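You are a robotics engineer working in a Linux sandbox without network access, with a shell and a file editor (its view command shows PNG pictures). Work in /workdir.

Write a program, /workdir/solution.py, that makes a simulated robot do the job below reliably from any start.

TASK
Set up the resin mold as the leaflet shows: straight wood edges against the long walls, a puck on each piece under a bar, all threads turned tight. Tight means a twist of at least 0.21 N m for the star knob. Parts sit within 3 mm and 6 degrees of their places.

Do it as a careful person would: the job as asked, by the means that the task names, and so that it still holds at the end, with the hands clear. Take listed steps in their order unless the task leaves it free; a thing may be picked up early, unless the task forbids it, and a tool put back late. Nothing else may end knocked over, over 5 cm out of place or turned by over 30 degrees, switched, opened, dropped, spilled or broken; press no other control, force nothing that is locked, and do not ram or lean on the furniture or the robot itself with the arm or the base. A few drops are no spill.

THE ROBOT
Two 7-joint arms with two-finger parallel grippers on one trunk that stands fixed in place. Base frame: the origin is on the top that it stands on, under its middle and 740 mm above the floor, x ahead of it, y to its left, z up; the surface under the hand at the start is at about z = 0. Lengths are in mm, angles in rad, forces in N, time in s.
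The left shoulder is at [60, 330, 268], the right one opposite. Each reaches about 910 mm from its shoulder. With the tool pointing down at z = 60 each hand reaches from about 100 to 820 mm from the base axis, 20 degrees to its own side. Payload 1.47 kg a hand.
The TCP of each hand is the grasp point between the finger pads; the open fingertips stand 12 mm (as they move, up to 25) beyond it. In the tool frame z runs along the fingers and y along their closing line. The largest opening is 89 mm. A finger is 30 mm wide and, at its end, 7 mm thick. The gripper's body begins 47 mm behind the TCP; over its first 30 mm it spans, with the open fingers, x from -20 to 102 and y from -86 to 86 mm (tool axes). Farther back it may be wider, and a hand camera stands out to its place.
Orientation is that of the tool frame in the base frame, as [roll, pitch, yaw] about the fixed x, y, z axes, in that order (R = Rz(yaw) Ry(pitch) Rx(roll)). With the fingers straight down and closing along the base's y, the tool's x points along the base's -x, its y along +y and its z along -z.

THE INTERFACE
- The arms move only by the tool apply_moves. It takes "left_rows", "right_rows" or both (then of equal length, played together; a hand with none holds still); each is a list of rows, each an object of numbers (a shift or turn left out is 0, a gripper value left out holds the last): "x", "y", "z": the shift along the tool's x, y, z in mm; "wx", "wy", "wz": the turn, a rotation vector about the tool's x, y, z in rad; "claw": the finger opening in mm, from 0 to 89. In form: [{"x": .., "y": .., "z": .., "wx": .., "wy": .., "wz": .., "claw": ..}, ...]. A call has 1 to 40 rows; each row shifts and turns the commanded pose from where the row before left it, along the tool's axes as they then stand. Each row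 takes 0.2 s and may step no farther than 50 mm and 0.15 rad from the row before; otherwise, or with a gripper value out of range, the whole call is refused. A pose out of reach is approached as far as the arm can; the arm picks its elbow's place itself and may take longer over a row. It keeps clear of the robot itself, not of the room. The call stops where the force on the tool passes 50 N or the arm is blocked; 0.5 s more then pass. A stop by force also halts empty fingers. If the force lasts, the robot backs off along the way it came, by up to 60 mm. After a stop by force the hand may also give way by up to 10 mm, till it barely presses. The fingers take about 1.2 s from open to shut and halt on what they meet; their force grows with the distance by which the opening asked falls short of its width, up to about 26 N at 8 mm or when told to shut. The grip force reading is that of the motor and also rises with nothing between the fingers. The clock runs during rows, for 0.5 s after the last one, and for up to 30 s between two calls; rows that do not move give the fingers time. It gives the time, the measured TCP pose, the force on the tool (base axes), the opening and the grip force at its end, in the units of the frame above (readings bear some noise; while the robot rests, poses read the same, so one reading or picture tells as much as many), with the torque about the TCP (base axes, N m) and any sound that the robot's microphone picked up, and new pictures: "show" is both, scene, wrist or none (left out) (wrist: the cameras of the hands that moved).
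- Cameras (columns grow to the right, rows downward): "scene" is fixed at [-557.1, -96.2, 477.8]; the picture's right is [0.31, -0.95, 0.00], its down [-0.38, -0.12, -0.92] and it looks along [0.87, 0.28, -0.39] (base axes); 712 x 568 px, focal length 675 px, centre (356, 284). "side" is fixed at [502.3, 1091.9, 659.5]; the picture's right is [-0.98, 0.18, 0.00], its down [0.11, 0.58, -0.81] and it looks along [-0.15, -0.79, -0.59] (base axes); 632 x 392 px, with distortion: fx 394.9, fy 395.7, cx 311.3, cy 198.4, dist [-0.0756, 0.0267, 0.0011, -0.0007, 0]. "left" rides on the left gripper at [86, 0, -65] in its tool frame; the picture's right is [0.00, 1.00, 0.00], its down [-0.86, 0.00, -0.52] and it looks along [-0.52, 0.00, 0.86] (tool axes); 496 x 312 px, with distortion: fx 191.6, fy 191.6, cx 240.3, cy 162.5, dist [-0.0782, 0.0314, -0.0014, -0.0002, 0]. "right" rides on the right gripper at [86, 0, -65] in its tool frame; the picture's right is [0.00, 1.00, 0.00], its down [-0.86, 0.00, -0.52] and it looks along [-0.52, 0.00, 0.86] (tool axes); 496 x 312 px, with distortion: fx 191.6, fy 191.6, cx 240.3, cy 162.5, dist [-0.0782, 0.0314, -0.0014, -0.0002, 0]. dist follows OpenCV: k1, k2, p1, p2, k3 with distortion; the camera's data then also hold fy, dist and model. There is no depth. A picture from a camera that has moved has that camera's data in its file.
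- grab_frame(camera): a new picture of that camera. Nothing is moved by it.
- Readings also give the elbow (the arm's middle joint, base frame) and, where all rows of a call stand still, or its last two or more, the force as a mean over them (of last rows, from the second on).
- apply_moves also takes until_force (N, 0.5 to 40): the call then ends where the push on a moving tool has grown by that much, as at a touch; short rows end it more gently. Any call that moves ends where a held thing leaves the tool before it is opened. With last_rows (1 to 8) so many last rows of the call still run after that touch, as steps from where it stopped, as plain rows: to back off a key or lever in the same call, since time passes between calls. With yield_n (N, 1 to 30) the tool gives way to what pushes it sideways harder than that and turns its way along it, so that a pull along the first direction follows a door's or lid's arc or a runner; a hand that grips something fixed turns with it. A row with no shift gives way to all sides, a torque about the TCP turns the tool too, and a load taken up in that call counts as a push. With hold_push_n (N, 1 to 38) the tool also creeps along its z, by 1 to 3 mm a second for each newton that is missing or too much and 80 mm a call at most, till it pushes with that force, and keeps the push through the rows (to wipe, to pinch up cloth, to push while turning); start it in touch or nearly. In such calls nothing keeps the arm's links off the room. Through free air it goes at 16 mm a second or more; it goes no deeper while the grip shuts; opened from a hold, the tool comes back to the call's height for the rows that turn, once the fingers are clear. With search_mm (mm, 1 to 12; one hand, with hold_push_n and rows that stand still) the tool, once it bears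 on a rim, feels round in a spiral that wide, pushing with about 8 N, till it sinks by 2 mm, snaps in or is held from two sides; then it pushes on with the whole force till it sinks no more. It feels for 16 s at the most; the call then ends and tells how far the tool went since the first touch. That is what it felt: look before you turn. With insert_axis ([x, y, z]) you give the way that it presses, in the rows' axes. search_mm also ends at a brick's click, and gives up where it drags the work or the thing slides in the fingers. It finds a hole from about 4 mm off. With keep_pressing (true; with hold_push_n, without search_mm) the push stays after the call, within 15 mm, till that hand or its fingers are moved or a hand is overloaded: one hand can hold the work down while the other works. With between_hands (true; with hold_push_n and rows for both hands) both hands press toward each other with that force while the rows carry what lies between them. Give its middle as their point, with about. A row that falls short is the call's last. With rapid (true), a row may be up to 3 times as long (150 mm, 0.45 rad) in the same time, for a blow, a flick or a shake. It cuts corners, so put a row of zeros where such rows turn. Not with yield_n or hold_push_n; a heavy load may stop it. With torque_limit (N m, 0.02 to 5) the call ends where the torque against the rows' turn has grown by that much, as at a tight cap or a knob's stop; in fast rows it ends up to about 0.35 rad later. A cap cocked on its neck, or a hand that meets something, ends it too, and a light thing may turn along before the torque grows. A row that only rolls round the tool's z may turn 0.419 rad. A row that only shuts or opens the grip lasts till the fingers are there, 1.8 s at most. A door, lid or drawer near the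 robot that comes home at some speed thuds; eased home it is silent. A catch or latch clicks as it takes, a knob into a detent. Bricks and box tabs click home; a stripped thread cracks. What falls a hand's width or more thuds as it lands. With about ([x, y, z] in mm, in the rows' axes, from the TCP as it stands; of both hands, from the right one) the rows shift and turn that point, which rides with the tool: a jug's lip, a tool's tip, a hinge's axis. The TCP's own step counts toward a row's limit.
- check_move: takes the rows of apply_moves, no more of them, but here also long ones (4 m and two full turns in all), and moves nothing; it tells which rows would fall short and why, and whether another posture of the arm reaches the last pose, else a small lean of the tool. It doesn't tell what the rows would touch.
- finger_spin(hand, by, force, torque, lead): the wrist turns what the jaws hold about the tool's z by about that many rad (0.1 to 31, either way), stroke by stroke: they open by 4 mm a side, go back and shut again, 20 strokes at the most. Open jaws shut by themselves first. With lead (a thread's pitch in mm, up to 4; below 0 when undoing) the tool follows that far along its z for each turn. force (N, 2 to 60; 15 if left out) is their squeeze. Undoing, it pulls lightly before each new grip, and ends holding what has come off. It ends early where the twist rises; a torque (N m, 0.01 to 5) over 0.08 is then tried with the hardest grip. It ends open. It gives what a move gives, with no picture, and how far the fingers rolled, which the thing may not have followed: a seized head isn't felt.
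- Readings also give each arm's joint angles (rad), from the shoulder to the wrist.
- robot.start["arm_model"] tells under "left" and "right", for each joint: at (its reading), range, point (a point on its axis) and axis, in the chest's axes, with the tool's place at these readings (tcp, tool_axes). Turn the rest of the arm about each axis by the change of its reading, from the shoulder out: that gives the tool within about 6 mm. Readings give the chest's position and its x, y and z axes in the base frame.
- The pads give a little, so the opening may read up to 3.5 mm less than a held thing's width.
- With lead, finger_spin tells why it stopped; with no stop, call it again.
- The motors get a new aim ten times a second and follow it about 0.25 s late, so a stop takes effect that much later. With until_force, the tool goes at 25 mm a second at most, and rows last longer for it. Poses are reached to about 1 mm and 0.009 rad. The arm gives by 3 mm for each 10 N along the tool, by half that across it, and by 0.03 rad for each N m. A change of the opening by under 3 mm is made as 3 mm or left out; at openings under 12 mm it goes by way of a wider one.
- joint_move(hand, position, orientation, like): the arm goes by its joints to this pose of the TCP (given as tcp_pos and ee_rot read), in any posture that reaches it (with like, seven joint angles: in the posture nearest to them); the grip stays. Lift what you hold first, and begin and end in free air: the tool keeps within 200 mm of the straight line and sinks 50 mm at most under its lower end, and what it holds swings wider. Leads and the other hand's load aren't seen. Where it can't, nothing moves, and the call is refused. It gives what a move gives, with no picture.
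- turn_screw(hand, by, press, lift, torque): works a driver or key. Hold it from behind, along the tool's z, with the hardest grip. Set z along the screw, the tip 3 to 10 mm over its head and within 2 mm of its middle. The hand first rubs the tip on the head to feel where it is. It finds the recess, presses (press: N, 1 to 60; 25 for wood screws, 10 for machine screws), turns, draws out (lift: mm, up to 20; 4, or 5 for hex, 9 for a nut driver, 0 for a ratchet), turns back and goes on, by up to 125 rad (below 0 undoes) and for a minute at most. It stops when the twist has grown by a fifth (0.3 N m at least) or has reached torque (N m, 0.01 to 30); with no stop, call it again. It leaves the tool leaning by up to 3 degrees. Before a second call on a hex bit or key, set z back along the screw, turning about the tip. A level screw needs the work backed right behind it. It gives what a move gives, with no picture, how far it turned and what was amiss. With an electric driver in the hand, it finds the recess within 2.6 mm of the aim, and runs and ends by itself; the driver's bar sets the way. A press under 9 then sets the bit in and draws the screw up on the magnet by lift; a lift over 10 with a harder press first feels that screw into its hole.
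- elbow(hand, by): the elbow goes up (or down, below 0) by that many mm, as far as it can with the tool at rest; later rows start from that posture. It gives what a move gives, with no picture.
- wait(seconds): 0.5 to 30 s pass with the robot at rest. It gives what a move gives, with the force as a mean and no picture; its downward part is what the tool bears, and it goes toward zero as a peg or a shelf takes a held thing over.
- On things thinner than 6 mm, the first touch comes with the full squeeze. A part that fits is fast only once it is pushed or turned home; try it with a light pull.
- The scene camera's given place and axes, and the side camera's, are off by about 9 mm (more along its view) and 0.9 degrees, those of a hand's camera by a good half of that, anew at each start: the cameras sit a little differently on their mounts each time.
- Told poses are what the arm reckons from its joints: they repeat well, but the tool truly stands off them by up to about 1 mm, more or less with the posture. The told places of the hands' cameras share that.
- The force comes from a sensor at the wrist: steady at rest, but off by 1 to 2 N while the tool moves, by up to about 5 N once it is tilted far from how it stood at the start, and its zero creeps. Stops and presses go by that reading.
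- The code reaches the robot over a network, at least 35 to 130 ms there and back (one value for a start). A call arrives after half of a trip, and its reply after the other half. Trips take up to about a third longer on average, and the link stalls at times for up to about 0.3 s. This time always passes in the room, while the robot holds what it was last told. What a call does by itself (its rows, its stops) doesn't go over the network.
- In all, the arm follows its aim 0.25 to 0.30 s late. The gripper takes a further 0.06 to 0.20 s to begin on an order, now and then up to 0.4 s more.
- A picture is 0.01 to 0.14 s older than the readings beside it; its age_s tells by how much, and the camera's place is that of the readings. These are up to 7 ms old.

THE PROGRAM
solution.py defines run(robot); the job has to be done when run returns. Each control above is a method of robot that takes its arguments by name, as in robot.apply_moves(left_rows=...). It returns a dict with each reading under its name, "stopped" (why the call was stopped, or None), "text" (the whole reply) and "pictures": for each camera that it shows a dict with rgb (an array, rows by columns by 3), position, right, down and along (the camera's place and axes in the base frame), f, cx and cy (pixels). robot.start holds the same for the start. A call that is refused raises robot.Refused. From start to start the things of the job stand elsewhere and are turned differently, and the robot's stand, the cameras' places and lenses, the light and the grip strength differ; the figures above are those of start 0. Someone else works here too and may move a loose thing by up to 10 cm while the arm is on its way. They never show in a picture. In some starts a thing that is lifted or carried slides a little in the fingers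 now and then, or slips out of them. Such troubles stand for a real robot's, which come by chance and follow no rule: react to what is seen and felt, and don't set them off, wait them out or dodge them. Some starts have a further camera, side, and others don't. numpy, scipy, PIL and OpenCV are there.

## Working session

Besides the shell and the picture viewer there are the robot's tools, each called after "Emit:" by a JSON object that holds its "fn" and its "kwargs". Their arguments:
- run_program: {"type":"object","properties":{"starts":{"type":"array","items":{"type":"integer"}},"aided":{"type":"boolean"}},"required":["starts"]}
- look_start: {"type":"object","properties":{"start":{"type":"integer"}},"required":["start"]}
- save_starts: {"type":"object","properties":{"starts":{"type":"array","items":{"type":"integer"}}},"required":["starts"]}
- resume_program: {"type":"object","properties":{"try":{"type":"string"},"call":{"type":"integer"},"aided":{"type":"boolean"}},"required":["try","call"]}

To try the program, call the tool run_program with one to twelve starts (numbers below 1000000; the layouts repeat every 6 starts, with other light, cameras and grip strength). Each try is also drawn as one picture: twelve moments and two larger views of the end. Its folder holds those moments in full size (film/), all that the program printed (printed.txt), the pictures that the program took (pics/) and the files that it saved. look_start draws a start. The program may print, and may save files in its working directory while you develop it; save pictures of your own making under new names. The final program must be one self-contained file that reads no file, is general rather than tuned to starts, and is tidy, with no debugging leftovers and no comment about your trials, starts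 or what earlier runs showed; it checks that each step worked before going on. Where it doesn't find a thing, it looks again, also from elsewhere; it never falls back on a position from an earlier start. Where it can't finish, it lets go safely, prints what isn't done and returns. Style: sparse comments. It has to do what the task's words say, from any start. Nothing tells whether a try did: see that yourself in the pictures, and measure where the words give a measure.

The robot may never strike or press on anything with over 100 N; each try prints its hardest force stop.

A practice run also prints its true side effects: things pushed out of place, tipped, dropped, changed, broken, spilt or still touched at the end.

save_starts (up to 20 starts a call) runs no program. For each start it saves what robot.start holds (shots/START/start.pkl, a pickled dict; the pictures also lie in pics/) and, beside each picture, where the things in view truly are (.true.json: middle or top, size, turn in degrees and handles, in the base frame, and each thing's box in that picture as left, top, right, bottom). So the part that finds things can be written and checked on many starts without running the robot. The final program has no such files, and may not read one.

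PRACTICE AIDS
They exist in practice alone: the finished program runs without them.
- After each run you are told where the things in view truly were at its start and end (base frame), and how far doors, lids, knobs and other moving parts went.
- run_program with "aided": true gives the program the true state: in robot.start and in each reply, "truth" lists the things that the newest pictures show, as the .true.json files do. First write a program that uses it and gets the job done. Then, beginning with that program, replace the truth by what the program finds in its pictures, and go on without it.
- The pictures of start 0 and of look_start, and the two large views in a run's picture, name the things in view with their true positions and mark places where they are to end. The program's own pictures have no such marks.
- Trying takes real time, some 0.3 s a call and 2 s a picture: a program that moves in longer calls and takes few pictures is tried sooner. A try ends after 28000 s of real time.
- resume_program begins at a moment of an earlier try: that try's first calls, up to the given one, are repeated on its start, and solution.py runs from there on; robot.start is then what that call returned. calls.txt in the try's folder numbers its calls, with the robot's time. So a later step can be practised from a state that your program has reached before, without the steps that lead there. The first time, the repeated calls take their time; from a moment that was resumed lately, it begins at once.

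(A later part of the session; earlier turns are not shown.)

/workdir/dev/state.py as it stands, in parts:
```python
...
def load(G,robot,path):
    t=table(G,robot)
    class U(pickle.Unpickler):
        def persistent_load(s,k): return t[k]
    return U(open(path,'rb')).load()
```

```bash
cd /workdir; cat dev/x_run.py; cat tools/build.py; ls dev tools
```

```text
_run,_Job=run,Job
def run(robot):
    import sys; sys.path.insert(0,'/workdir/dev')
    from rec import Rec
    import state
    resumed=robot.start['time_s']>0
    robot=Rec(robot); G=globals()
    def say(*a):
        robot.say(*a)
        if a[0]=='@': state.dump(robot.job,G,f'state{robot.n}.pkl')
        if a[0]=='@' and not robot.w.get('told'):
            robot.w['told']=1; robot.say([(p.kind.name,*p.pose[:2,3].round().tolist()) for p in robot.job.world.parts],*[a.mount for a in robot.job.arms])
    def make(r):
        G['Job']=_Job
        if resumed:
            job=state.load(G,r,open('/workdir/dev/resume.txt').read().strip()); _Job.survey=lambda s:None; job.grasps={k:grasps(k) for k in GRIPS}; job.ways_in={}
            for a in job.arms: a.read(r.start)
        else: job=_Job(r)
        r.job=job; return job
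    G['log']=say; G['Job']=make
    try: _run(robot)
    finally: robot.save(); print('calls',robot.n,'time',round(robot.t))
import glob,sys
# build.py [extra files appended]; writes solution.py and dev/sol.py (library without extras)
src=''.join(open(f).read() for f in sorted(glob.glob('/workdir/src/m*.py')))
open('/workdir/dev/sol.py','w').write(src)
open('/workdir/solution.py','w').write(src+''.join('\n\n'+open(f).read() for f in sys.argv[1:]))
print(src.count('\n'),'lines')
dev:
__pycache__
a.log
an_probe.py
an_probe2.py
an_probe3.py
an_probe4.py
an_probe5.py
an_ref.py
b.log
bound.pkl
cal0.py
cal_left0.pkl
data.py
fail0.pkl
fail1.pkl
fail2.pkl
fail4.pkl
fake.py
geo0.py
geo1.py
geo2.py
head.py
kin.py
kin0.py
limit.txt
mini.py
mini2.py
ov.py
ov2.py
p1.py
p2.py
p3.py
q.py
rec.py
resume.txt
room.py
snap
sol.py
state.py
t1.py
t2.py
t3.py
t4.py
t63.py
t_bevel.py
t_body.py
t_drag.py
t_kin.py
t_mast.py
t_plan.py
t_puck.py
t_puck2.py
t_ring.py
x_ins.py
x_knob.py
x_lift.py
x_one.py
x_probe.py
x_run.py
x_survey.py

tools:
build.py
ed.py
grid.py
mont.py
pics.py
slides.py
stats.py
tr.py
truth.py
```

```bash
cd /workdir; cat dev/fake.py dev/p3.py dev/rec.py dev/state.py dev/head.py dev/data.py; cat tools/ed.py tools/pics.py; ls runs
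```

```text
"""Offline stand-in robot: kinematics, crude contacts, flat rendering."""
import sys,pickle; sys.path.insert(0,'/workdir/tools'); sys.path.insert(0,'/workdir/dev')
from sol import *
from truth import truth
NAMES={'mold base':BASE,'long wall':LONG,'cross wall':CROSS,'walnut piece':WALNUT,'maple piece':MAPLE,'red puck':PUCK,'clamp bar':BAR}
COL={BASE:(205,200,188),LONG:(35,105,150),CROSS:(35,105,150),WALNUT:(92,58,36),MAPLE:(205,172,112),PUCK:(170,32,26),BAR:(185,182,175),KNOB:(42,40,40)}
def true_parts(T):
    out=[]
    for t in T:
        k=NAMES.get(t['name'])
        if k: out.append(Part(k,at(*t['centre'][:2],t['centre'][2]-t['size'][2]/2,np.radians(t['yaw']+(90 if k in(CROSS,BAR) else 0)))))
    return out
def overlap(a,b,gap):
    return min(b.kind.distance(apply(inv(b.pose)@a.pose,lifted(a.kind.points,3))).min(),a.kind.distance(apply(inv(a.pose)@b.pose,lifted(b.kind.points,3))).min())<gap
class Layout: pass
def layout(n):
    """n<6: the practice layouts; else random ones of the same family."""
    rng=np.random.default_rng(n); L=Layout(); src=n%6
    P=true_parts(truth(src)); base=[p for p in P if p.kind is BASE][0]; P=[p for p in P if p is not base]
    th=np.radians(45 if src==3 else -45)   # direction of the room wall
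    T0=at(*base.pose[:2,3],0,th-np.pi/2)
    if (base.pose[:2,1]@[np.cos(th),np.sin(th)])<0: base.pose=base.pose@at(yaw=np.pi)
    T=T0
    if n>=6:
        for _ in range(2000):
            th=np.radians(rng.choice([-45,45,-45,45,-30,30,0,-60,60])+rng.normal()*3); r=rng.uniform(380,520); a=rng.normal(-th*.5,.15)
            T=at(r*np.cos(a),r*np.sin(a),0,th-np.pi/2); S=apply(inv(T),np.array([[60,330,0],[60,-330,0],[0,0,0.]]))
            if S[:,1].max()<190 and S[:,1].min()>-470 and abs(S[:,0]).max()<720: break
        base.pose=T@at(yaw=rng.uniform(-.12,.12))
    L.table=T; L.base=base; S=apply(inv(T),np.array([[60,330,0],[60,-330,0],[0,0,0.]])); L.front=min(-380,S[:,1].min()-90); L.back=370
    L.leaflet=T@at(rng.uniform(-30,30),rng.uniform(160,185),0,rng.uniform(-.15,.15))
    L.junk=[(apply(T,np.array([x,y,0.])),r,h,c) for x,y,r,h,c in [(-690,300,42,225,(215,205,190)),(-590,305,42,215,(215,150,70)),(-420,320,24,45,(50,45,45)),(330,320,14,75,(190,175,60)),(390,320,20,70,(150,140,30)),(460,325,24,45,(45,40,55))]]
    if src==3 and n<6: L.junk=[(p+(T[:3,0]*230 if i<2 else 0),r,h,c) for i,(p,r,h,c) in enumerate(L.junk)]
    L.junk=[j for j in L.junk if min(norm(j[0][:2]-s) for s in ([60,330],[60,-330]))>130]
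    W=World([np.array([60,330,268.]),np.array([60,-330,268.])]); W.leaflet=L.leaflet
    def fits(p,others,gap=7):
        X=apply(p.pose,lifted(p.kind.points,5)); Y=apply(inv(T),X)
        return (W.stand_distance(X).min()>2 and W.leaflet_distance(X).min()>12 and not any(overlap(p,o,gap) for o in others+[base]) and min(norm(p.pose[:2,3]-s) for s in ([60,330],[60,-330]))<815
          and Y[:,1].min()>L.front+20 and all(norm(X[:,:2]-j[0][:2]).min()>j[1]+40 for j in L.junk) and BASE.distance(apply(inv(base.pose),X)).min()>15)
    def scatter(p,M,spread,turn):
        for i in range(3000):
            p.pose=at(*(rng.normal(size=2)*spread*(1+i/100)))@M@at(yaw=rng.normal()*turn)
            if fits(p,done): break
        done.append(p)
    done=[]
    if n>=6:
        for p in P: scatter(p,T@inv(T0)@p.pose@at(yaw=np.pi*(rng.random()<.2)),22,.15)
    else: done=P
    for x in (-110,-40,30,100): scatter(Part(KNOB,None),T@at(x,-155),15,1)
    L.parts=done; return L
class Fake:
    class Refused(Exception): pass
    def __init__(s,n,trouble=0):
        s.rng=np.random.default_rng(n+999); s.L=layout(n); d=pickle.load(open(f'/workdir/shots/{n%52 if n<6 else 1+n%2}/start.pkl','rb')); s.t=0; s.n=0; s.hits={}; s.trouble=trouble
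        s.C={h:Chain(d,h) for h in ('left','right')}; s.q={h:np.array(d[h+'_joint angles']) for h in s.C}; s.w={h:89. for h in s.C}; s.held={h:None for h in s.C}
        s.mount={h:s.rng.normal(size=6)*[3,3,6,.006,.006,.006] for h in s.C}; s.proto=d['pictures']['left']; s.npic=0
        if n>=6:
            for h,sg in (('left',1),('right',-1)):
                for _ in range(200):
                    p=s.L.table[:3,3]+[s.rng.normal()*50,sg*210+s.rng.normal()*50,s.rng.uniform(290,360)]; Q=s.C[h].postures(tool_pose(p,np.pi))
                    if len(Q) and apply(inv(s.L.table),p)[1]<220 and norm(p[:2]-s.C[h].shoulder[:2])>300: s.q[h]=Q[(abs(Q[:,2])+abs(Q[:,4])).argmin()]; break
        s.W=World([c.shoulder for c in s.C.values()]); s.W.leaflet=s.L.leaflet; s.W.base=s.L.base.pose; s.W.parts=s.L.parts; pass
        nrm=s.L.table[:2,1]; s.W.wall=np.r_[nrm,nrm@s.L.table[:2,3]+s.L.back+15]; s.W.clutter=np.full((2,2,2),999.)
        s.start=s.reply(); s.start.update(arm_model=d['arm_model'],pictures={h:s.render(h) for h in s.C}); s.start['chest position']=d['chest position']
    def T(s,h): return s.C[h].pose(s.q[h])
    def reply(s,stopped=None,text=''):
        s.n+=1; r={'stopped':stopped,'text':text,'time_s':s.t,'pictures':{}}
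        for h in s.C:
            T=s.T(h); r.update({h+'_tcp_pos':list(T[:3,3]+s.rng.normal(size=3)*.2),h+'_ee_rot':list(Rot.from_matrix(T[:3,:3]).as_euler('xyz')),h+'_wrist_force':[0,0,0],h+'_torque':[0,0,0],h+'_gripper_width':s.w[h],h+'_finger_force':26 if s.held[h] else 0,h+'_joint angles':list(s.q[h])})
        return r
    def carry(s,h):
        if s.held[h]: s.held[h][0].pose=s.T(h)@s.held[h][1]
    def check(s,h,why):
        c=s.C[h]; B=hand_balls(s.w[h]); C,r=c.balls(s.q[h][None],B); k=np.r_[c.link,np.full(len(B),6)]>0; C,r=C[0,k],r[k]
        skip=[s.held[h][0]] if s.held[h] else []; skip+=[p for p in s.L.parts if getattr(p,"placed",False) and p.kind in(WALNUT,MAPLE,KNOB)]
        o='left' if h=='right' else 'right'; D,q=s.C[o].balls(s.q[o][None],hand_balls(s.w[o]))
        for name,g in (('body',s.W.body_distance(apply(s.T(h),B[:,:3]))-B[:,3]+2),('world',s.W.distance(C,skip)-r),('table',C[:,2]-r),('arm',(norm(C[:,None]-D[0])-q).min(1)-r),('junk',np.min([post_distance(C,*j[0][:2],j[1],j[2]) for j in s.L.junk],0)-r)):
            if g.min()<-.7: s.hits.setdefault((name,why,h),(s.n,round(g.min(),1),C[g.argmin()-len(g)].round().tolist(),r[g.argmin()-len(g)]))
    def support(s,p):
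        X=inv(s.L.base.pose)@p.pose
        if BASE.distance(X[:3,3]*[1,1,0])>0: return 0
        for k,slots in STEPS:
            if k is p.kind:
                for S in slots:
                    d=inv(S)@X
                    if norm(d[:2,3])<(25 if k in(WALNUT,MAPLE) else 4 if k is PUCK else 1.2): return getattr(p,"thread",71.5) if k is KNOB else S[2,3]
        return 55 if p.kind in(CROSS,WALNUT,MAPLE,PUCK) else 79
    def set_claw(s,h,w):
        T=s.T(h)
        if s.held[h] and w>s.w[h]+1:
            p=s.held[h][0]; s.held[h]=None; z=s.support(p)
            if p.pose[2,3]-z>3: s.hits[('drop',p.kind.name,h)]=(s.n,p.pose[2,3]-z)
            p.pose=at(*p.pose[:2,3],z,yaw_of(p.pose)); p.placed=z>0
        elif s.held[h]: return
        elif w<s.w[h]:
            for p in s.L.parts:
                X=inv(p.pose)@T
                if p.kind in WOOD and getattr(p,'placed',False) and s.w[h]>80 and abs(X[0,3])<30 and -45<X[1,3]<0 and X[2,3]<35:
                    S=min((s.L.base.pose@S for k,sl in STEPS if k is p.kind for S in sl),key=lambda S:norm(between(S,p.pose)[:3])); p.pose=S; s.w[h]=60; return
            for p in s.L.parts:
                X=np.concatenate([apply(inv(T)@p.pose,lifted(p.kind.points,z)) for z in (p.kind.height,p.kind.height-4)]); X=X[(abs(X[:,0])<15)&(abs(X[:,1])<s.w[h]/2+1)&(X[:,2]<reach_of_tips(s.w[h])+2)]
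                if len(X)>2 and np.ptp(X[:,1])>w:
                    G=inv(T)@p.pose; a=(yaw_of(G)+np.pi/2)%np.pi-np.pi/2 if p.kind.ways else 0
                    s.held[h]=p,at(y=-(X[:,1].max()+X[:,1].min())/2)@at(yaw=-a)@G; s.w[h]=np.ptp(X[:,1])+(1.5 if p.kind is KNOB else -.5); s.carry(h); return
        s.w[h]=w
    def shove(s,h):
        if s.held[h]: return
        B=hand_balls(s.w[h]); X=apply(s.T(h),B[:,:3])
        for p in s.L.parts:
            if getattr(p,"placed",False) and p.kind in(WALNUT,MAPLE):
                Y=apply(inv(p.pose),X); k=(abs(Y[:,0])<49)&(Y[:,2]<24)&(Y[:,1]>0)
                if k.any():
                    d=(Y[k,1]-B[k,3]-np.interp(Y[k,0],p.kind.outline[:1:-1,0],p.kind.outline[:1:-1,1])).min()
                    if d<0: p.pose=p.pose@at(y=d)
    def apply_moves(s,left_rows=None,right_rows=None,until_force=None,hold_push_n=None,show=None,**k):
        h='left' if left_rows else 'right'; rows=left_rows or right_rows; T=s.T(h); s.t+=.7
        if len(rows)>40: raise s.Refused('too many rows')
        if hold_push_n: rows=rows+[{'z':1}]*30
        for r in rows:
            v=np.array([r.get(a,0) for a in ('x','y','z','wx','wy','wz')],float); s.t+=.2
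            if norm(v[:3])>50 or norm(v[3:])>(.15 if norm(v[:5]) else .419): raise s.Refused('row too long')
            T=T@twist(v); q0=s.q[h]; s.q[h]=s.C[h].follow(s.q[h],T); s.carry(h)
            if s.held[h] and s.held[h][0].kind is KNOB and v[5]>.2 and s.support(s.held[h][0])>60:
                p=s.held[h][0]; p.thread=s.support(p)-v[5]/6.283; p.pose[2,3]=p.thread; s.held[h]=p,inv(s.T(h))@p.pose
                if p.thread<65: return s.reply('torque')
            if 'claw' in r: s.set_claw(h,r['claw']); s.t+=.8
            s.shove(h)
            if s.w[h]<3 and not s.held[h]:
                tip=min((apply(T,np.array([x,0,reach_of_tips(0)])) for x in (0,-15,15)),key=lambda p:round(p[2],1))
                for p in s.L.parts:
                    if p.kind.distance(apply(inv(p.pose),tip))<0:
                        d=T[:3,:3]@v[:3]; p.pose=at(*d[:2])@p.pose
                        if until_force and d[2]<-.5: return s.reply('force')
                        break
                else: s.check(h,'rows')
            else: s.check(h,'rows')
            if s.C[h].slack(s.q[h])<0: s.hits[('limit',h)]=s.n
            if s.held[h]:
                p=s.held[h][0]; d=s.support(p)-p.pose[2,3]
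                if d>1.5 and (T[:3,:3]@v[:3])[2]<-.05:
                    s.q[h]=s.C[h].follow(s.q[h],at(z=d-.5)@T); s.carry(h)
                    if not(until_force or hold_push_n): s.hits[('ram',p.kind.name)]=s.n
                    return s.reply(None if hold_push_n else 'force')
        r=s.reply()
        if show: r['pictures']=s.grab_frame(h)['pictures']
        return r
    def check_move(s,left_rows=None,right_rows=None):
        if len(left_rows or right_rows)>40: raise s.Refused('too many rows')
        return {'text':'ok'}
    def joint_move(s,hand,position,orientation,like):
        q0=s.q[hand]; s.t+=1+abs(np.subtract(like,q0)).max()*1.3
        for q in np.linspace(q0,like,20): s.q[hand]=q; s.check(hand,'joint')
        s.carry(hand); return s.reply()
    def wait(s,seconds): s.t+=seconds; return s.reply()
    def finger_spin(s,hand,by,force=15,torque=None,lead=0):
        s.t+=abs(by); T=s.T(hand); K=[p for p in s.L.parts if p.kind is KNOB and norm(p.pose[:2,3]-T[:2,3])<4]; s.held[hand]=None; s.w[hand]=38.
        if not K or by<0: return s.reply(None,'no stop')
        d=min(by/6.283*lead,K[0].pose[2,3]-65); K[0].placed=True; K[0].pose=at(z=-d)@K[0].pose; s.q[hand]=s.C[hand].follow(s.q[hand],at(z=-d)@T)
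        return s.reply('the twist at the wrist rose to the torque asked' if K[0].pose[2,3]<65.01 else None,'')
    def grab_frame(s,camera): s.npic+=1; return {'pictures':{camera:s.render(camera)},'stopped':None}
    def render(s,h):
        told=s.T(h)@CAMERA; cam=told@twist(s.mount[h]); eye=cam[:3,3]; p=s.proto; v=View.__new__(View); v.lens=[p['f'],p['cx'],p['cy']]+list(p['dist'][:4]); im=np.zeros((624,992,3),np.uint8); im[:]=(105,62,40); Ci=inv(cam)
        def poly(P,col):
            if not (apply(Ci,P)[:,2]>5).any(): return
            X=apply(Ci,P)
            for n in ((1,0,1.7),(-1,0,1.7),(0,1,1.1),(0,-1,1.1)):
                d=X@n
                if (d>=0).all(): continue
                if (d<=0).all(): return
                Y=[]
                for i in range(len(X)):
                    j=(i+1)%len(X)
                    if d[i]>=0: Y.append(X[i])
                    if (d[i]>=0)!=(d[j]>=0): Y.append(X[i]+(X[j]-X[i])*d[i]/(d[i]-d[j]))
                X=np.array(Y)
            x=X/np.maximum(X[:,2:],1e-6); y=np.roll(x,-1,0); m=1+int(norm(x-y).max()*12); x=(x[:,None]+(y-x)[:,None]*(np.arange(m)/m)[:,None]).reshape(-1,3)
            cv2.fillPoly(im,[np.int32((v.project(x,np.eye(4))*2+.5)*16)],[float(c) for c in col],cv2.LINE_8,4)
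        def prism(T,O,z0,z1,col,bores=None):
            e=apply(inv(T),eye); A,B=O,np.roll(O,-1,0); N=unit(B-A)[:,::-1]*[1,-1]
            for i in sorted(np.nonzero(((e[:2]-A)*N).sum(1)>0)[0],key=lambda i:-norm(e[:2]-(A[i]+B[i])/2)):
                poly(apply(T,np.array([[*A[i],z0],[*B[i],z0],[*B[i],z1],[*A[i],z1]])),np.array(col)*(.7+.1*N[i,0]))
            poly(apply(T,lifted(O,z1 if e[2]>z1 else z0)),col)
            if bores is not None:
                for b in bores.reshape(-1,16,2): poly(apply(T,lifted(b,z1)),np.array(col)*.35)
        L=s.L; poly(apply(L.table,np.array([[-2000,L.back+15,-740],[2000,L.back+15,-740],[2000,L.back+15,1500],[-2000,L.back+15,1500.]])),(190,185,170))
        poly(apply(L.table,np.array([[-820,L.front,0],[820,L.front,0],[820,L.back,0],[-820,L.back,0.]])),(112,140,108))
        poly(apply(L.leaflet,np.array([[-180,0,1],[180,0,1],[180,210,1],[-180,210,1.]])),(170,165,150)); prism(L.base.pose,BASE.outline,0,15,COL[BASE])
        jobs=[]
        def add(c,f,*a,layer=0): jobs.append((-layer,norm(c[:2]-eye[:2]),len(jobs),f,a))
        held=[x[0] for x in s.held.values() if x]
        for q in L.parts:
            c=apply(q.pose,np.clip(apply(inv(q.pose),eye)*[1,1,0],[*-q.kind.half,0],[*q.kind.half,0]))
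            add(c,prism,q.pose,q.kind.outline,q.kind.foot,q.kind.height,COL[q.kind],q.kind.bores,layer=6 if q in held else {BAR:2,KNOB:4}.get(q.kind,0)*getattr(q,"placed",False))
        walls=[q for q in L.parts if getattr(q,"placed",False) and q.kind is LONG]
        for x,y in STUDS: add(apply(L.base.pose,np.array([x,y,0.])),prism,L.base.pose@at(x,y),circle(3,10),65 if any(getattr(q,"placed",False) and q.kind is BAR and (inv(L.base.pose)@q.pose)[0,3]*x>0 for q in L.parts) else 55 if any((inv(L.base.pose)@q.pose)[1,3]*y>0 for q in walls) else 15,79,(150,148,142),layer=3)
        for c,r,hh,col in L.junk+[(np.array([60,330,0.]),63,10,(220,218,210)),(np.array([60,-330,0.]),63,10,(220,218,210)),(np.zeros(3),45,85,(110,108,104))]: add(c,prism,at(*c),circle(r,14),0,hh,col,layer=hh>100)
        for c,r,z0,z1,col in [((60,330),46,10,330,(220,218,210)),((60,-330),46,10,330,(220,218,210)),((-5,0),15,105,900,(50,52,62))]: add(np.array(c),prism,at(*c),circle(r,14),z0,z1,col,layer=5)
        add(np.zeros(2),prism,at(-20),rectangle(180,54),85,105,(35,35,42),layer=4.5)
        add(L.leaflet[:3,3],poly,apply(L.leaflet,np.array([[-212,0,0],[212,0,0],[212,140,262],[-212,140,262.]])),(200,192,175),layer=.5)
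        for j in sorted(jobs,key=lambda j:j[:3],reverse=True): j[3](*j[4])
        for sg in (1,-1): prism(s.T(h)@frame(DOWN,(0,sg*(s.w[h]/2+4),reach_of_tips(s.w[h]))),rectangle(30,7),0,60,(22,22,20))
        im=cv2.GaussianBlur(cv2.resize(im,(496,312),interpolation=cv2.INTER_AREA),(0,0),.6)+s.rng.normal(size=(312,496,3))*1.5
        return dict(p,rgb=np.uint8(im.clip(0,255)),position=told[:3,3],right=told[:3,0],down=told[:3,1],along=told[:3,2])
    def score(s):
        bad=[]
        for k,slots in STEPS:
            for S in slots:
                e=min(norm((inv(s.L.base.pose@S)@p.pose)[:3,3]) for p in s.L.parts if p.kind is k)
                if e>2.8: bad.append((k.name,round(e,1)))
        return bad
def sheet(views,name,cols=4,scale=1):
    ims=[np.uint8(v.rgb if hasattr(v,'rgb') else v) for v in views]; ims+=[0*ims[0]]*(-len(ims)%cols)
    cv2.imwrite(f'/workdir/view/{name}.png',cv2.resize(np.vstack([np.hstack(ims[i:i+cols]) for i in range(0,len(ims),cols)]),None,fx=scale,fy=scale,interpolation=cv2.INTER_AREA)[...,::-1])
from data import *
import time,traceback,sol,state
def say(*a):
    if a[0]=='trouble' and '-1' in sys.argv: sheet(job.views[-6:],f'f{n}',3,.9); raise a[1]
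    if a[0]=='trouble': a=a+(R.n,)
    if a[0] in ('trouble','misfit','push plan') or (VERB and a[0] not in('held','base','off','left','stroke','free z','left at','push','spin','long wall','cross wall','star knob','@','pinch')): print(" ",*[x.round(1).tolist() if isinstance(x,np.ndarray) else x for x in a])
VERB='-v' in sys.argv
if '-vv' in sys.argv: say=lambda *a: print(' ',*[x.round(1).tolist() if isinstance(x,np.ndarray) else x for x in a])
sol.log=say; sol.print=lambda *a:None
orig=Arm.route
def route(self,goal):
    t=time.time(); out=orig(self,goal)
    if not out and not job.world.surveying:
        ends=np.array([self.q,goal])
        print('FAIL',self.name,self.q.round(2),goal.round(2),self.pose[:3,3].round(),self.chain.pose(goal)[:3,3].round(),'other',self.other.pose[:3,3].round(),self.gaps(ends,True,True).round().tolist(),self.held and self.held.kind.name,round(time.time()-t,1))
    return out
og=Job.go
def go(self,arm,goal,later=(),retreat=True):
    try: return og(self,arm,goal,later,retreat)
    except Trouble:
        if not job.world.surveying: job.goal=arm.name,goal,later; state.dump(job,vars(sol),f'fail{n}.pkl')
        raise
Job.go=go
oa=Job.advance
def adv(self,kind,slots):
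    self.robot.proto=dict(self.robot.proto); L=self.robot; r,self.robot=self.robot,None
    for a in self.arms: a.robot=None
    import copy
    class Box: pass
    b=Box(); b.robot=None; b.views=[]; v,self.views=self.views,[]
    t=state.table(vars(sol),0); ids={id(x):k for k,x in t.items() if k!='robot'}
    class P(pickle.Pickler):
        def persistent_id(s,o): return ids.get(id(o))
    with open(f'snap/{n}_{r.n}.pkl','wb') as f: P(f).dump((self,r))
    self.views=v; self.robot=r
    for a in self.arms: a.robot=r
    return oa(self,kind,slots)
Job.advance=adv
def begin(a):
    if '_' not in a:
        R=Fake(int(a)); job=Job(R); return R,job
    job,R=state.load(vars(sol),None,f'snap/{a}.pkl'); job.robot=R
    for x in job.arms: x.robot=R
    return R,job
for a in [a for a in sys.argv[1:] if a[0]!='-']:
    t=time.time(); n=int(a.split('_')[0]); R,job=begin(a); fails=0
    try:
        if job.world.base is None: job.survey()
        job.work()
    except Trouble as e: print('TROUBLE',e)
    except Exception: traceback.print_exc()
    print(n,'t',round(R.t),'calls',R.n,'pics',R.npic,'cpu',round(time.time()-t),'bad',len(R.score()),'hits',R.hits)
import pickle, time, traceback
class Rec:
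    """Dev wrapper: logs calls, keeps pictures."""
    def __init__(s, robot):
        s._r=robot; s.Refused=robot.Refused; s.start=dict(robot.start); s.log=[]; s.pics=[]; s.w={}; s.n=0
        if 'arm_model' not in s.start: s.start['arm_model']=pickle.load(open('/workdir/shots/0/start.pkl','rb'))['arm_model']
        s.t=s.start['time_s']; s.note(s.start); s.f=open('trace.txt','w')
    job=None; g=None
    def say(s,*a):
        import numpy as np
        def f(x):
            if isinstance(x,np.ndarray):
                if x.shape==(6,): return '['+' '.join(f'{v:.1f}' for v in x[:3])+'|'+' '.join(f'{v*1e3:.0f}' for v in x[3:])+']'
                return '['+' '.join(f'{v:.4g}' for v in x.round(2).ravel())+']'
            return f'{x:.2f}' if isinstance(x,float) else str(x)
        s.g=s.g or open('log.txt','w')
        print(f'c{s.n} p{len(s.pics)-1}',*map(f,a),file=s.g,flush=True)
    def ctx(s):
        j=s.job
        if j is None: return None
        return dict(mount={a.name:a.mount.copy() for a in j.arms},green={a.name:a.green.copy() for a in j.arms},held={a.name:a.held and (a.held.kind.name,a.in_hand.copy()) for a in j.arms},
                    base=j.world.base,parts=[(p.kind.name,p.pose.copy(),p.slot) for p in j.world.parts],call=s.n+1,stack=[f.name for f in traceback.extract_stack()[-10:-4]])
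    def note(s,r):
        s.t=r.get('time_s',s.t)
        for h in ('left','right'):
            if h+'_gripper_width' in r: s.w[h]=r[h+'_gripper_width']
            if h in (r.get('pictures') or {}): s.pics.append((h,r['pictures'][h],s.w.get(h,89),s.t,s.ctx()))
        if r.get('truth'): s.truth=r['truth']
    def __getattr__(s,name):
        def call(**k):
            t=time.time()
            try: r=getattr(s._r,name)(**k)
            except s.Refused as e:
                s.n+=1; print(s.n,'REFUSED',name,{a:b for a,b in k.items() if 'rows' not in a},e,file=s.f,flush=True); raise
            s.note(r); s.n+=1; s.last=r
            h=k.get('hand') or k.get('camera') or ('left' if 'left_rows' in k else 'right' if 'right_rows' in k else '')
            opt={a:(len(b) if 'rows' in a and isinstance(b,list) else b) for a,b in k.items() if a not in('hand','position','orientation','like','camera')}
            line=f"{s.n} t={s.t:.1f} {name} {h} {opt} real={time.time()-t:.1f}"
            if h and h+'_tcp_pos' in r: line+=f" p={r[h+'_tcp_pos']} F={r[h+'_wrist_force']} T={r[h+'_torque']} w={r[h+'_gripper_width']} g={r[h+'_finger_force']} q={[round(v,2) for v in r[h+'_joint angles']]}"
            if 'like' in k: line+=f" like={[round(v,2) for v in k['like']]}"
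            if r.get('stopped'): line+=f" STOP {r['stopped']}"
            if 'leant' in r.get('text','') or 'short' in r.get('text','') or name in('finger_spin',) or 'search_mm' in k or 'sound' in r.get('text','') or 'heard' in r.get('text',''): line+=' TEXT '+' | '.join(l for l in r['text'].splitlines() if not l.startswith(('left_','right_','chest','time_s')))
            print(line,file=s.f,flush=True)
            return r
        return call
    def save(s): pickle.dump(s.pics,open('pics.pkl','wb'))
import pickle
def table(G,robot):
    t={k:v for k,v in G.items() if (isinstance(v,type) and v.__module__==G['__name__'] and k[0]!='_') or type(v).__name__=='Kind'}
    t['robot']=robot
    for i,(k,slots) in enumerate(G['STEPS']):
        for j,s in enumerate(slots): t[f's{i}{j}']=s
    return t
def dump(job,G,path):
    ids={id(v):k for k,v in table(G,job.robot).items()}
    class P(pickle.Pickler):
        def persistent_id(s,o): return ids.get(id(o))
    views,job.views=job.views,[]
    with open(path,'wb') as f: P(f).dump(job)
    job.views=views
def load(G,robot,path):
    t=table(G,robot)
    class U(pickle.Unpickler):
        def persistent_load(s,k): return t[k]
    return U(open(path,'rb')).load()
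def boot(robot,path):
    import sys; sys.path.insert(0,'/workdir/dev')
    from rec import Rec
    import state
    np.set_printoptions(precision=2,suppress=True,linewidth=200)
    robot=Rec(robot); job=state.load(globals(),robot,'/workdir/runs/'+path)
    for a in job.arms: a.read(robot.start)
    return robot,job
from fake import *
class A:
    def __init__(s,n): s.name=n; s.mount=np.zeros(6); s.green=np.array([115.,140,112]); s.opening=89
def load(run):
    arms={h:A(h) for h in ('left','right')}; V=[]
    for h,p,w,t,tr in pickle.load(open(f'/workdir/runs/{run}/pics.pkl','rb')):
        if isinstance(tr,dict): arms[h].mount=tr['mount'][h].copy(); arms[h].green=tr['green'][h]
        arms[h].opening=w; V.append(View(p,arms[h])); V[-1].ctx=tr; V[-1].t=t; V[-1].green=arms[h].green
    return V,list(arms.values())
RUNS=['010_start%d'%s for s in (12,33,9,10,32,49)]
def lay(run): return true_parts(truth(int(run.split('start')[1])%6))
np.set_printoptions(precision=3,suppress=True,linewidth=170)
def drawmap(W,V=None,extra=(),k=.5,lo=(-300,-800),hi=(1150,850)):
    c=grid(lo,hi,1/k); P=lifted(c,1.); im=np.zeros(c.shape[:2]+(3,),np.uint8)
    im[W.lookup(W.inset,P,-1)>0]=(60,60,60); im[W.lookup(np.float32(W.bare),P,0)>.5]=(90,150,90)
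    if W.clutter is not None:
        h=W.lookup(np.float32((W.clutter<0).sum(2)),P,0); m=h>.3; im[m]=np.c_[np.minimum(255,120+h[m]*8),h[m]*9,h[m]*0]
        im[abs(W.leaflet_distance(P))<2]=(255,255,255); im[abs(c@W.wall[:2]-W.wall[2])<2]=(255,0,255)
    im[abs(W.stand_distance(P))<2]=(200,200,255)
    im=np.ascontiguousarray(im)
    for parts,col in ((extra,(255,255,0)),(W.parts+[Part(BASE,W.base)],(0,255,255))):
        for p in parts: cv2.polylines(im,[np.int32((apply(p.pose,lifted(p.kind.outline,0))[:,:2]-lo)[:,::-1]*k)],True,col)
    return im.transpose(1,0,2)[::-1]
KINDS={k.name:k for k,_ in STEPS}
def overlay(v,items,reach=3,k=2.5,edges="outline"):
    im=cv2.resize(np.uint8(v.rgb*(0.6+0.4*v.clear[...,None])),None,fx=k,fy=k,interpolation=cv2.INTER_CUBIC)
    for kind,T in items:
        for z in (kind.foot,kind.height):
            for u in v.project(apply(T,lifted(kind.points,z))): cv2.circle(im,np.int32((u+.5)*k-.5+.5).tolist(),0,(255,255,0),1)
        P,u,n=edge_matches(v,kind,T,reach,edges)
        for x in u: cv2.circle(im,np.int32((x+.5)*k-.5+.5).tolist(),1,(255,0,0),-1)
    return im
def sub(f,a,b,n=1):
    f='/workdir/'+f; s=open(f).read(); assert s.count(a)>=1,(f,a); assert n!=1 or s.count(a)==1,(f,a,s.count(a)); open(f,'w').write(s.replace(a,b))
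def cut(f,a,b,new):
    """replace from the start of a up to (not including) b"""
    f='/workdir/'+f; s=open(f).read(); assert s.count(a)==1,(a,s.count(a)); i=s.index(a); j=len(s) if b is None else s.index(b,i+1); open(f,'w').write(s[:i]+new+s[j:])
import sys,pickle,cv2,numpy as np
# pics.py run cols scale idx... -> view/a.png
run,cols,sc=sys.argv[1],int(sys.argv[2]),float(sys.argv[3])
import glob
P=pickle.load(open(glob.glob(f'/workdir/runs/{run}*/pics.pkl')[0],'rb'))
idx=[]
for a in sys.argv[4:]: idx+=list(range(len(P))[slice(*[int(x) if x else None for x in a.split(':')])]) if ':' in a else [int(a)%len(P)]
ims=[]
for i in idx:
    im=cv2.resize(np.uint8(P[i][1]['rgb']),None,fx=sc,fy=sc,interpolation=cv2.INTER_CUBIC if sc>1 else cv2.INTER_AREA); cv2.putText(im,f'{i} {P[i][0]} t{P[i][3]:.0f}',(4,14),0,.45,(255,255,0),1); ims.append(im)
ims+=[0*ims[0]]*(-len(ims)%cols)
cv2.imwrite('/workdir/view/a.png',np.vstack([np.hstack(ims[i:i+cols]) for i in range(0,len(ims),cols)])[...,::-1])
002_start1
003_start0
004_start0
005_start0
006_start0
009_start0
009_start3
010_start10
010_start12
010_start32
010_start33
010_start49
010_start9
011_start3
012_start3
013_start3
014_start3
015_start3
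016_start3
017_start3
018_start3
019_start3
020_start3
021_start54
021_start55
021_start56
021_start57
021_start58
021_start59
022_start0
023_start60
023_start61
024_start60
025_start60
026_start61
027_start60
028_start62
028_start63
028_start64
028_start65
028_start66
028_start67
028_start68
028_start69
028_start70
028_start71
028_start72
028_start73
```

View /workdir/start0/pics/000_scene.png

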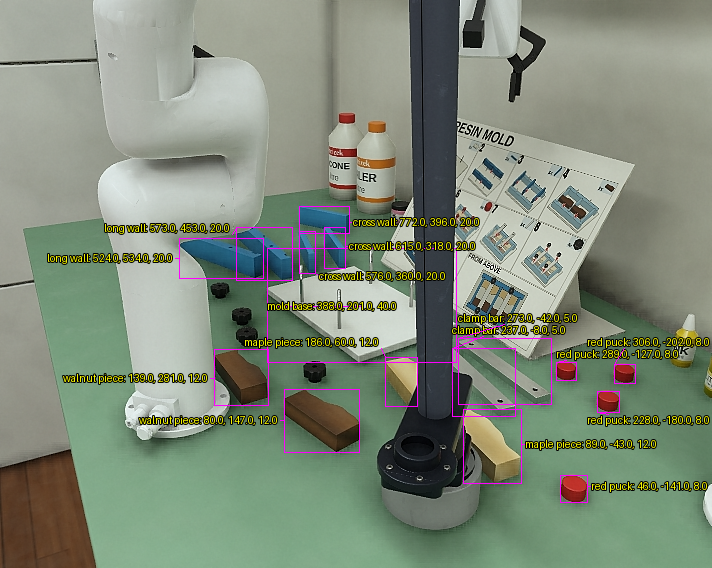

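```bash
cd /workdir; cat dev/t63.py | head -30; cat dev/t_plan.py; cat tools/tr.py; grep -n "leant" runs/028_start*/trace.txt | cut -c1-330; ls runs/028_start62 | tr '\n' ' '; python -c "
import pickle;d=pickle.load(open('shots/0/start.pkl','rb'));print(d['arm_model']['left']['range'])"
```

```text
from data import *
import sol,state,time
ims=[]
for f in ('028_start63/state44.pkl','028_start69/state50.pkl'):
    job=state.load(vars(sol),None,'/workdir/runs/'+f)
    W=job.world; a=job.arms[0]; print('wall',W.wall,a.q)
    for r in (230,320):
        Q=np.array([a.chain.folded(r,325)+[t,0,0,0,0,0,-1.5] for t in np.arange(0,1.6,.15)]); print(r,a.gaps(Q,True).min(1).round())
    C,r=a.chain.balls(a.q[None],a.outer_balls()); d=W.distance(C[0])-r; i=np.argsort(d)[3:8]; print(C[0,i].round(),d[i].round())
    ims.append(drawmap(W,k=.35))
cv2.imwrite('/workdir/view/a.png',np.hstack(ims)[...,::-1])
from data import *
import sol,state,time
job=state.load(vars(sol),None,'/workdir/runs/'+sys.argv[1]); job.grasps={k:grasps(k) for k in GRIPS}
for kind,slots in STEPS:
    slots=job.open_slots(slots)
    if slots: break
parts=[p for p in job.world.parts if p.kind is kind and not p.done]; job.ways_in={}
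print(kind.name,[p.pose[:2,3] for p in parts],len(job.grasps[kind]))
for f in (job.direct_plan,job.fetch_plan,job.push_plan):
    t=time.time(); p=f(kind,parts,slots); print(f.__name__,round(time.time()-t,1),p and (p[0],p[1].name,getattr(p[2],'pose',p[2])[:3],p[3].pose[:2,3],p[3].cost,p[4].pose[:2,3] if hasattr(p[4],"pose") else p[4]))
import sys,re
# tr.py RUN a b : compact trace lines
L=open(f'/workdir/runs/{sys.argv[1]}/trace.txt').read().splitlines()[int(sys.argv[2])-1:int(sys.argv[3])]
for l in L:
    l=re.sub(r'real=[\d.]+ | T=\[[^\]]*\]| like=\[[^\]]*\]| g=[\d.-]+','',l)
    if len(sys.argv)<5: l=re.sub(r' q=\[[^\]]*\]','',l)
    for a,b in (('apply_moves','am'),('joint_move','jm'),("'right_rows': ",''),("'left_rows': ",''),("'show': 'wrist'",'pic'),("'until_force': ",'uf'),(', ',','),('stopped in row','row'),('the force on the tool changed by as much as was asked','force')): l=l.replace(a,b)
    print(l[:170])
runs/028_start62/trace.txt:168:168 t=352.8 apply_moves right {'right_rows': 2} real=1.1 p=[125.9, 177.2, 149.0] F=[1.5, -1.3, -3.6] T=[-0.11, -0.11, 0.0] w=88.0 g=0.1 q=[0.81, 0.28, 0.68, 1.99, -0.22, 0.94, 0.78] TEXT right joints allow a turn about the tool's z of: [2.269, -0.698] | the left upper arm leant on something, up to 
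runs/028_start62/trace.txt:169:169 t=353.6 apply_moves right {'right_rows': 1, 'show': 'wrist'} real=0.9 p=[125.9, 177.2, 149.0] F=[1.5, -1.4, -3.7] T=[-0.09, -0.1, 0.0] w=88.0 g=0.0 q=[0.81, 0.28, 0.68, 1.99, -0.22, 0.94, 0.78] TEXT right joints allow a turn about the tool's z of: [2.269, -0.698] | the left upper arm leant on s
runs/028_start62/trace.txt:170:170 t=355.9 joint_move right {} real=1.7 p=[271.4, -240.5, 325.5] F=[-0.4, 0.2, -0.8] T=[-0.02, -0.03, 0.0] w=88.8 g=0.0 q=[0.39, -0.87, 0.01, 2.45, 0.01, 1.56, 0.77] like=[0.4, -0.87, 0.0, 2.45, 0.0, 1.56, 0.78] TEXT the left upper arm leant on something, up to 4 N
runs/028_start68/trace.txt:182:182 t=352.7 apply_moves right {'right_rows': 2} real=1.2 p=[126.6, 176.0, 148.8] F=[1.7, -1.7, -3.8] T=[-0.07, -0.1, 0.01] w=88.1 g=0.1 q=[0.8, 0.28, 0.68, 2.0, -0.23, 0.94, 0.78] TEXT right joints allow a turn about the tool's z of: [2.269, -0.698] | the left upper arm leant on something, up to 4 
runs/028_start68/trace.txt:183:183 t=353.5 apply_moves right {'right_rows': 1, 'show': 'wrist'} real=0.9 p=[126.6, 176.0, 148.8] F=[1.8, -1.6, -3.7] T=[-0.09, -0.09, 0.0] w=88.1 g=0.0 q=[0.8, 0.28, 0.68, 2.0, -0.23, 0.94, 0.78] TEXT right joints allow a turn about the tool's z of: [2.269, -0.698] | the left upper arm leant on so
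runs/028_start68/trace.txt:184:184 t=355.5 joint_move right {} real=1.4 p=[314.8, -137.0, 324.9] F=[-0.3, 0.2, -0.4] T=[-0.03, -0.06, -0.01] w=88.8 g=0.0 q=[0.62, -0.54, 0.02, 2.26, 0.02, 1.42, 0.76] like=[0.65, -0.54, 0.0, 2.26, 0.0, 1.42, 0.78] TEXT the left upper arm leant on something, up to 4 N
runs/028_start72/trace.txt:206:206 t=443.4 joint_move right {} real=3.8 p=[45.1, -340.5, 540.4] F=[2.4, 6.5, -1.0] T=[0.07, 0.12, 0.12] w=41.1 g=27.0 q=[1.38, -0.7, 0.38, 1.82, -0.38, 2.89, 0.09] like=[0.69, -1.02, 0.58, 1.94, -0.67, 2.59, -0.76] TEXT the right upper arm leant on something, up to 6 N
runs/028_start72/trace.txt:207:207 t=445.1 joint_move right {} real=2.3 p=[54.2, -241.2, 532.1] F=[0.3, 0.3, -0.5] T=[0.02, 0.09, -0.07] w=41.1 g=27.2 q=[1.15, -0.62, 0.5, 1.69, -0.35, 2.59, -0.17] like=[1.14, -0.62, 0.5, 1.69, -0.35, 2.59, -0.17] TEXT the right upper arm leant on something, up to 6 N
calls.txt film film.png log.txt pics pics.pkl printed.txt solution.py state120.pkl state140.pkl state160.pkl state176.pkl state194.pkl state215.pkl state227.pkl state252.pkl state263.pkl state283.pkl state294.pkl state314.pkl state335.pkl state346.pkl state367.pkl state389.pkl state410.pkl state430.pkl state450.pkl state470.pkl state48.pkl state509.pkl state547.pkl state586.pkl state68.pkl state93.pkl trace.txt [[-3.05433, 3.05433], [-2.02458, 2.05949], [-3.05433, 3.05433], [-0.05236, 3.15905], [-3.05433, 3.05433], [-1.65806, 3.10669], [-3.05433, 3.05433]]
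```

```bash
cd /workdir; cat runs/028_start62/log.txt | grep -v -E " (held|base|off|left|free z|stroke|spin) " | cut -c1-250 | sed -n 1,40p; cat dev/t_mast.py
```

```text
c48 p21 @
c48 p21 [('puck', 298.0, -108.0), ('puck', 273.0, -153.0), ('puck', 190.0, -144.0), ('star knob', 299.0, 336.0), ('star knob', 264.0, 293.0), ('star knob', 332.0, 400.0), ('star knob', 200.0, 306.0), ('long wall', 525.0, 509.0), ('long wall', 598.0, 
c68 p26 @
c93 p32 @
c120 p38 @
c140 p43 @
c160 p48 @
c160 p48 walnut piece right [137 189] -> [318 194] slot 0.50 2.60 2.90 [0.89 0.51 0.57 2.06 -0.43 0.69 0.92] [0.86 0.58 0.3 1.81 -0.23 0.78 0.54]
c165 p49 trouble the right hand does not get down to the walnut piece
c173 p51 mold 1.61 [43, 48] [2.3 -2.2 0.0|0 0 7]
c176 p52 @
c176 p52 walnut piece right [32 186] -> [315 194] slot 0.80 2.50 2.90 [0.74 0.68 0.96 2.07 -0.79 0.81 -2] [0.53 0.68 0.69 1.82 -0.56 0.86 -2.39]
c185 p54 trouble the walnut piece is not where it was
c192 p56 mold 1.61 [60, 61] [-0.2 -0.4 0.0|0 0 0]
c194 p57 @
c194 p57 walnut piece right [136 190] -> [315 194] slot 0.50 2.40 3.10 [0.86 0.53 0.61 2.06 -0.47 0.7 -2.19] [0.53 0.69 0.69 1.8 -0.56 0.86 -2.39]
c215 p62 @
c224 p63 pinch 0.10 [-0.2 -0.3 -0.2]
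c227 p64 @
c252 p69 @
c260 p70 pinch -0.20 [-0.6 -0.6 0.3]
c263 p71 @
c283 p76 @
c291 p77 pinch -0.20 [-0.5 -0.2 -0.1]
c294 p78 @
c314 p82 @
c335 p87 @
c343 p88 pinch 0.10 [-0.9 -0.5 0.5]
c346 p89 @
c367 p94 @
c389 p99 @
c389 p99 puck right [273 -153] -> [356 150] slot 0.00 2.40 3.00 [0.67 -0.16 0.03 2.93 0.01 0.37 -1.41] [0.85 0.52 0.19 1.83 -0.13 0.8 -1.2]
c410 p104 @
c410 p104 puck right [298 -108] -> [302 210] slot 1.00 2.20 2.40 [0.7 -0.04 0.13 2.78 -0.65 0.42 1.96] [0.87 0.55 0.23 1.82 0.19 0.71 -1.39]
c430 p109 @
c430 p109 clamp bar right [246 -8] -> [329 179] slot 0.00 1.60 1.80 [0.82 0.11 0.22 2.61 -0.06 0.43 0.35] [0.85 0.54 0.27 1.77 -0.18 0.86 -1.11]
c450 p114 @
c450 p114 clamp bar right [272 -42] -> [412 255] slot 0.00 1.60 3.30 [0.8 0.07 0.13 2.66 -0.02 0.41 0.17] [0.86 0.93 0.3 1.1 -0.26 1.14 -1.16]
c470 p119 @
c470 p119 star knob right [264 293] -> [375 129] slot 0.00 2.80 1.80 [0.88 0.96 0.57 1.32 -0.54 1.02 -1.09] [0.77 0.45 0.22 1.85 -0.13 0.85 -1.26]
from data import *
import sol,state,json,re,ast,glob
def near(C,r,D,s,la,lb,k=4):
    G=norm(C[:,None]-D)-r[:,None]-s
    for i in np.argsort(G.ravel())[:k]:
        a,b=np.unravel_index(i,G.shape); print('  ',G[a,b].round(),la[a],C[a].round(),r[a],lb[b],D[b].round(),s[b])
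job=state.load(vars(sol),None,'/workdir/runs/028_start62/state160.pkl'); L,R=job.arms
R.opening=88; C,r=R.chain.balls(np.array([[0.81,0.28,0.68,1.99,-0.22,0.94,0.78]]),R.outer_balls()); D,s=L.chain.balls(np.array([[0.15,-0.54,-0.01,2.26,0,1.42,-0.22]]),L.outer_balls())
la=np.r_[R.chain.link,np.full(99,6)]
near(C[0],r,D[0],s,la,la)
job=state.load(vars(sol),None,'/workdir/runs/028_start72/state193.pkl'); L,R=job.arms
V,_=load('028_start72'); v=[v for v in V if v.ctx and v.ctx['held']['right']][-1]; R.held=Part(WALNUT,None); R.in_hand=v.ctx['held']['right'][1]; R.opening=41; print(R.in_hand.round(1))
C,r=R.chain.balls(np.array([[1.38,-0.7,0.38,1.82,-0.38,2.89,0.09]]),R.outer_balls()); la=la[:len(r)]; a,b=la<4,la>4
near(C[0,a],r[a],C[0,b],r[b],la[a],la[b])
```

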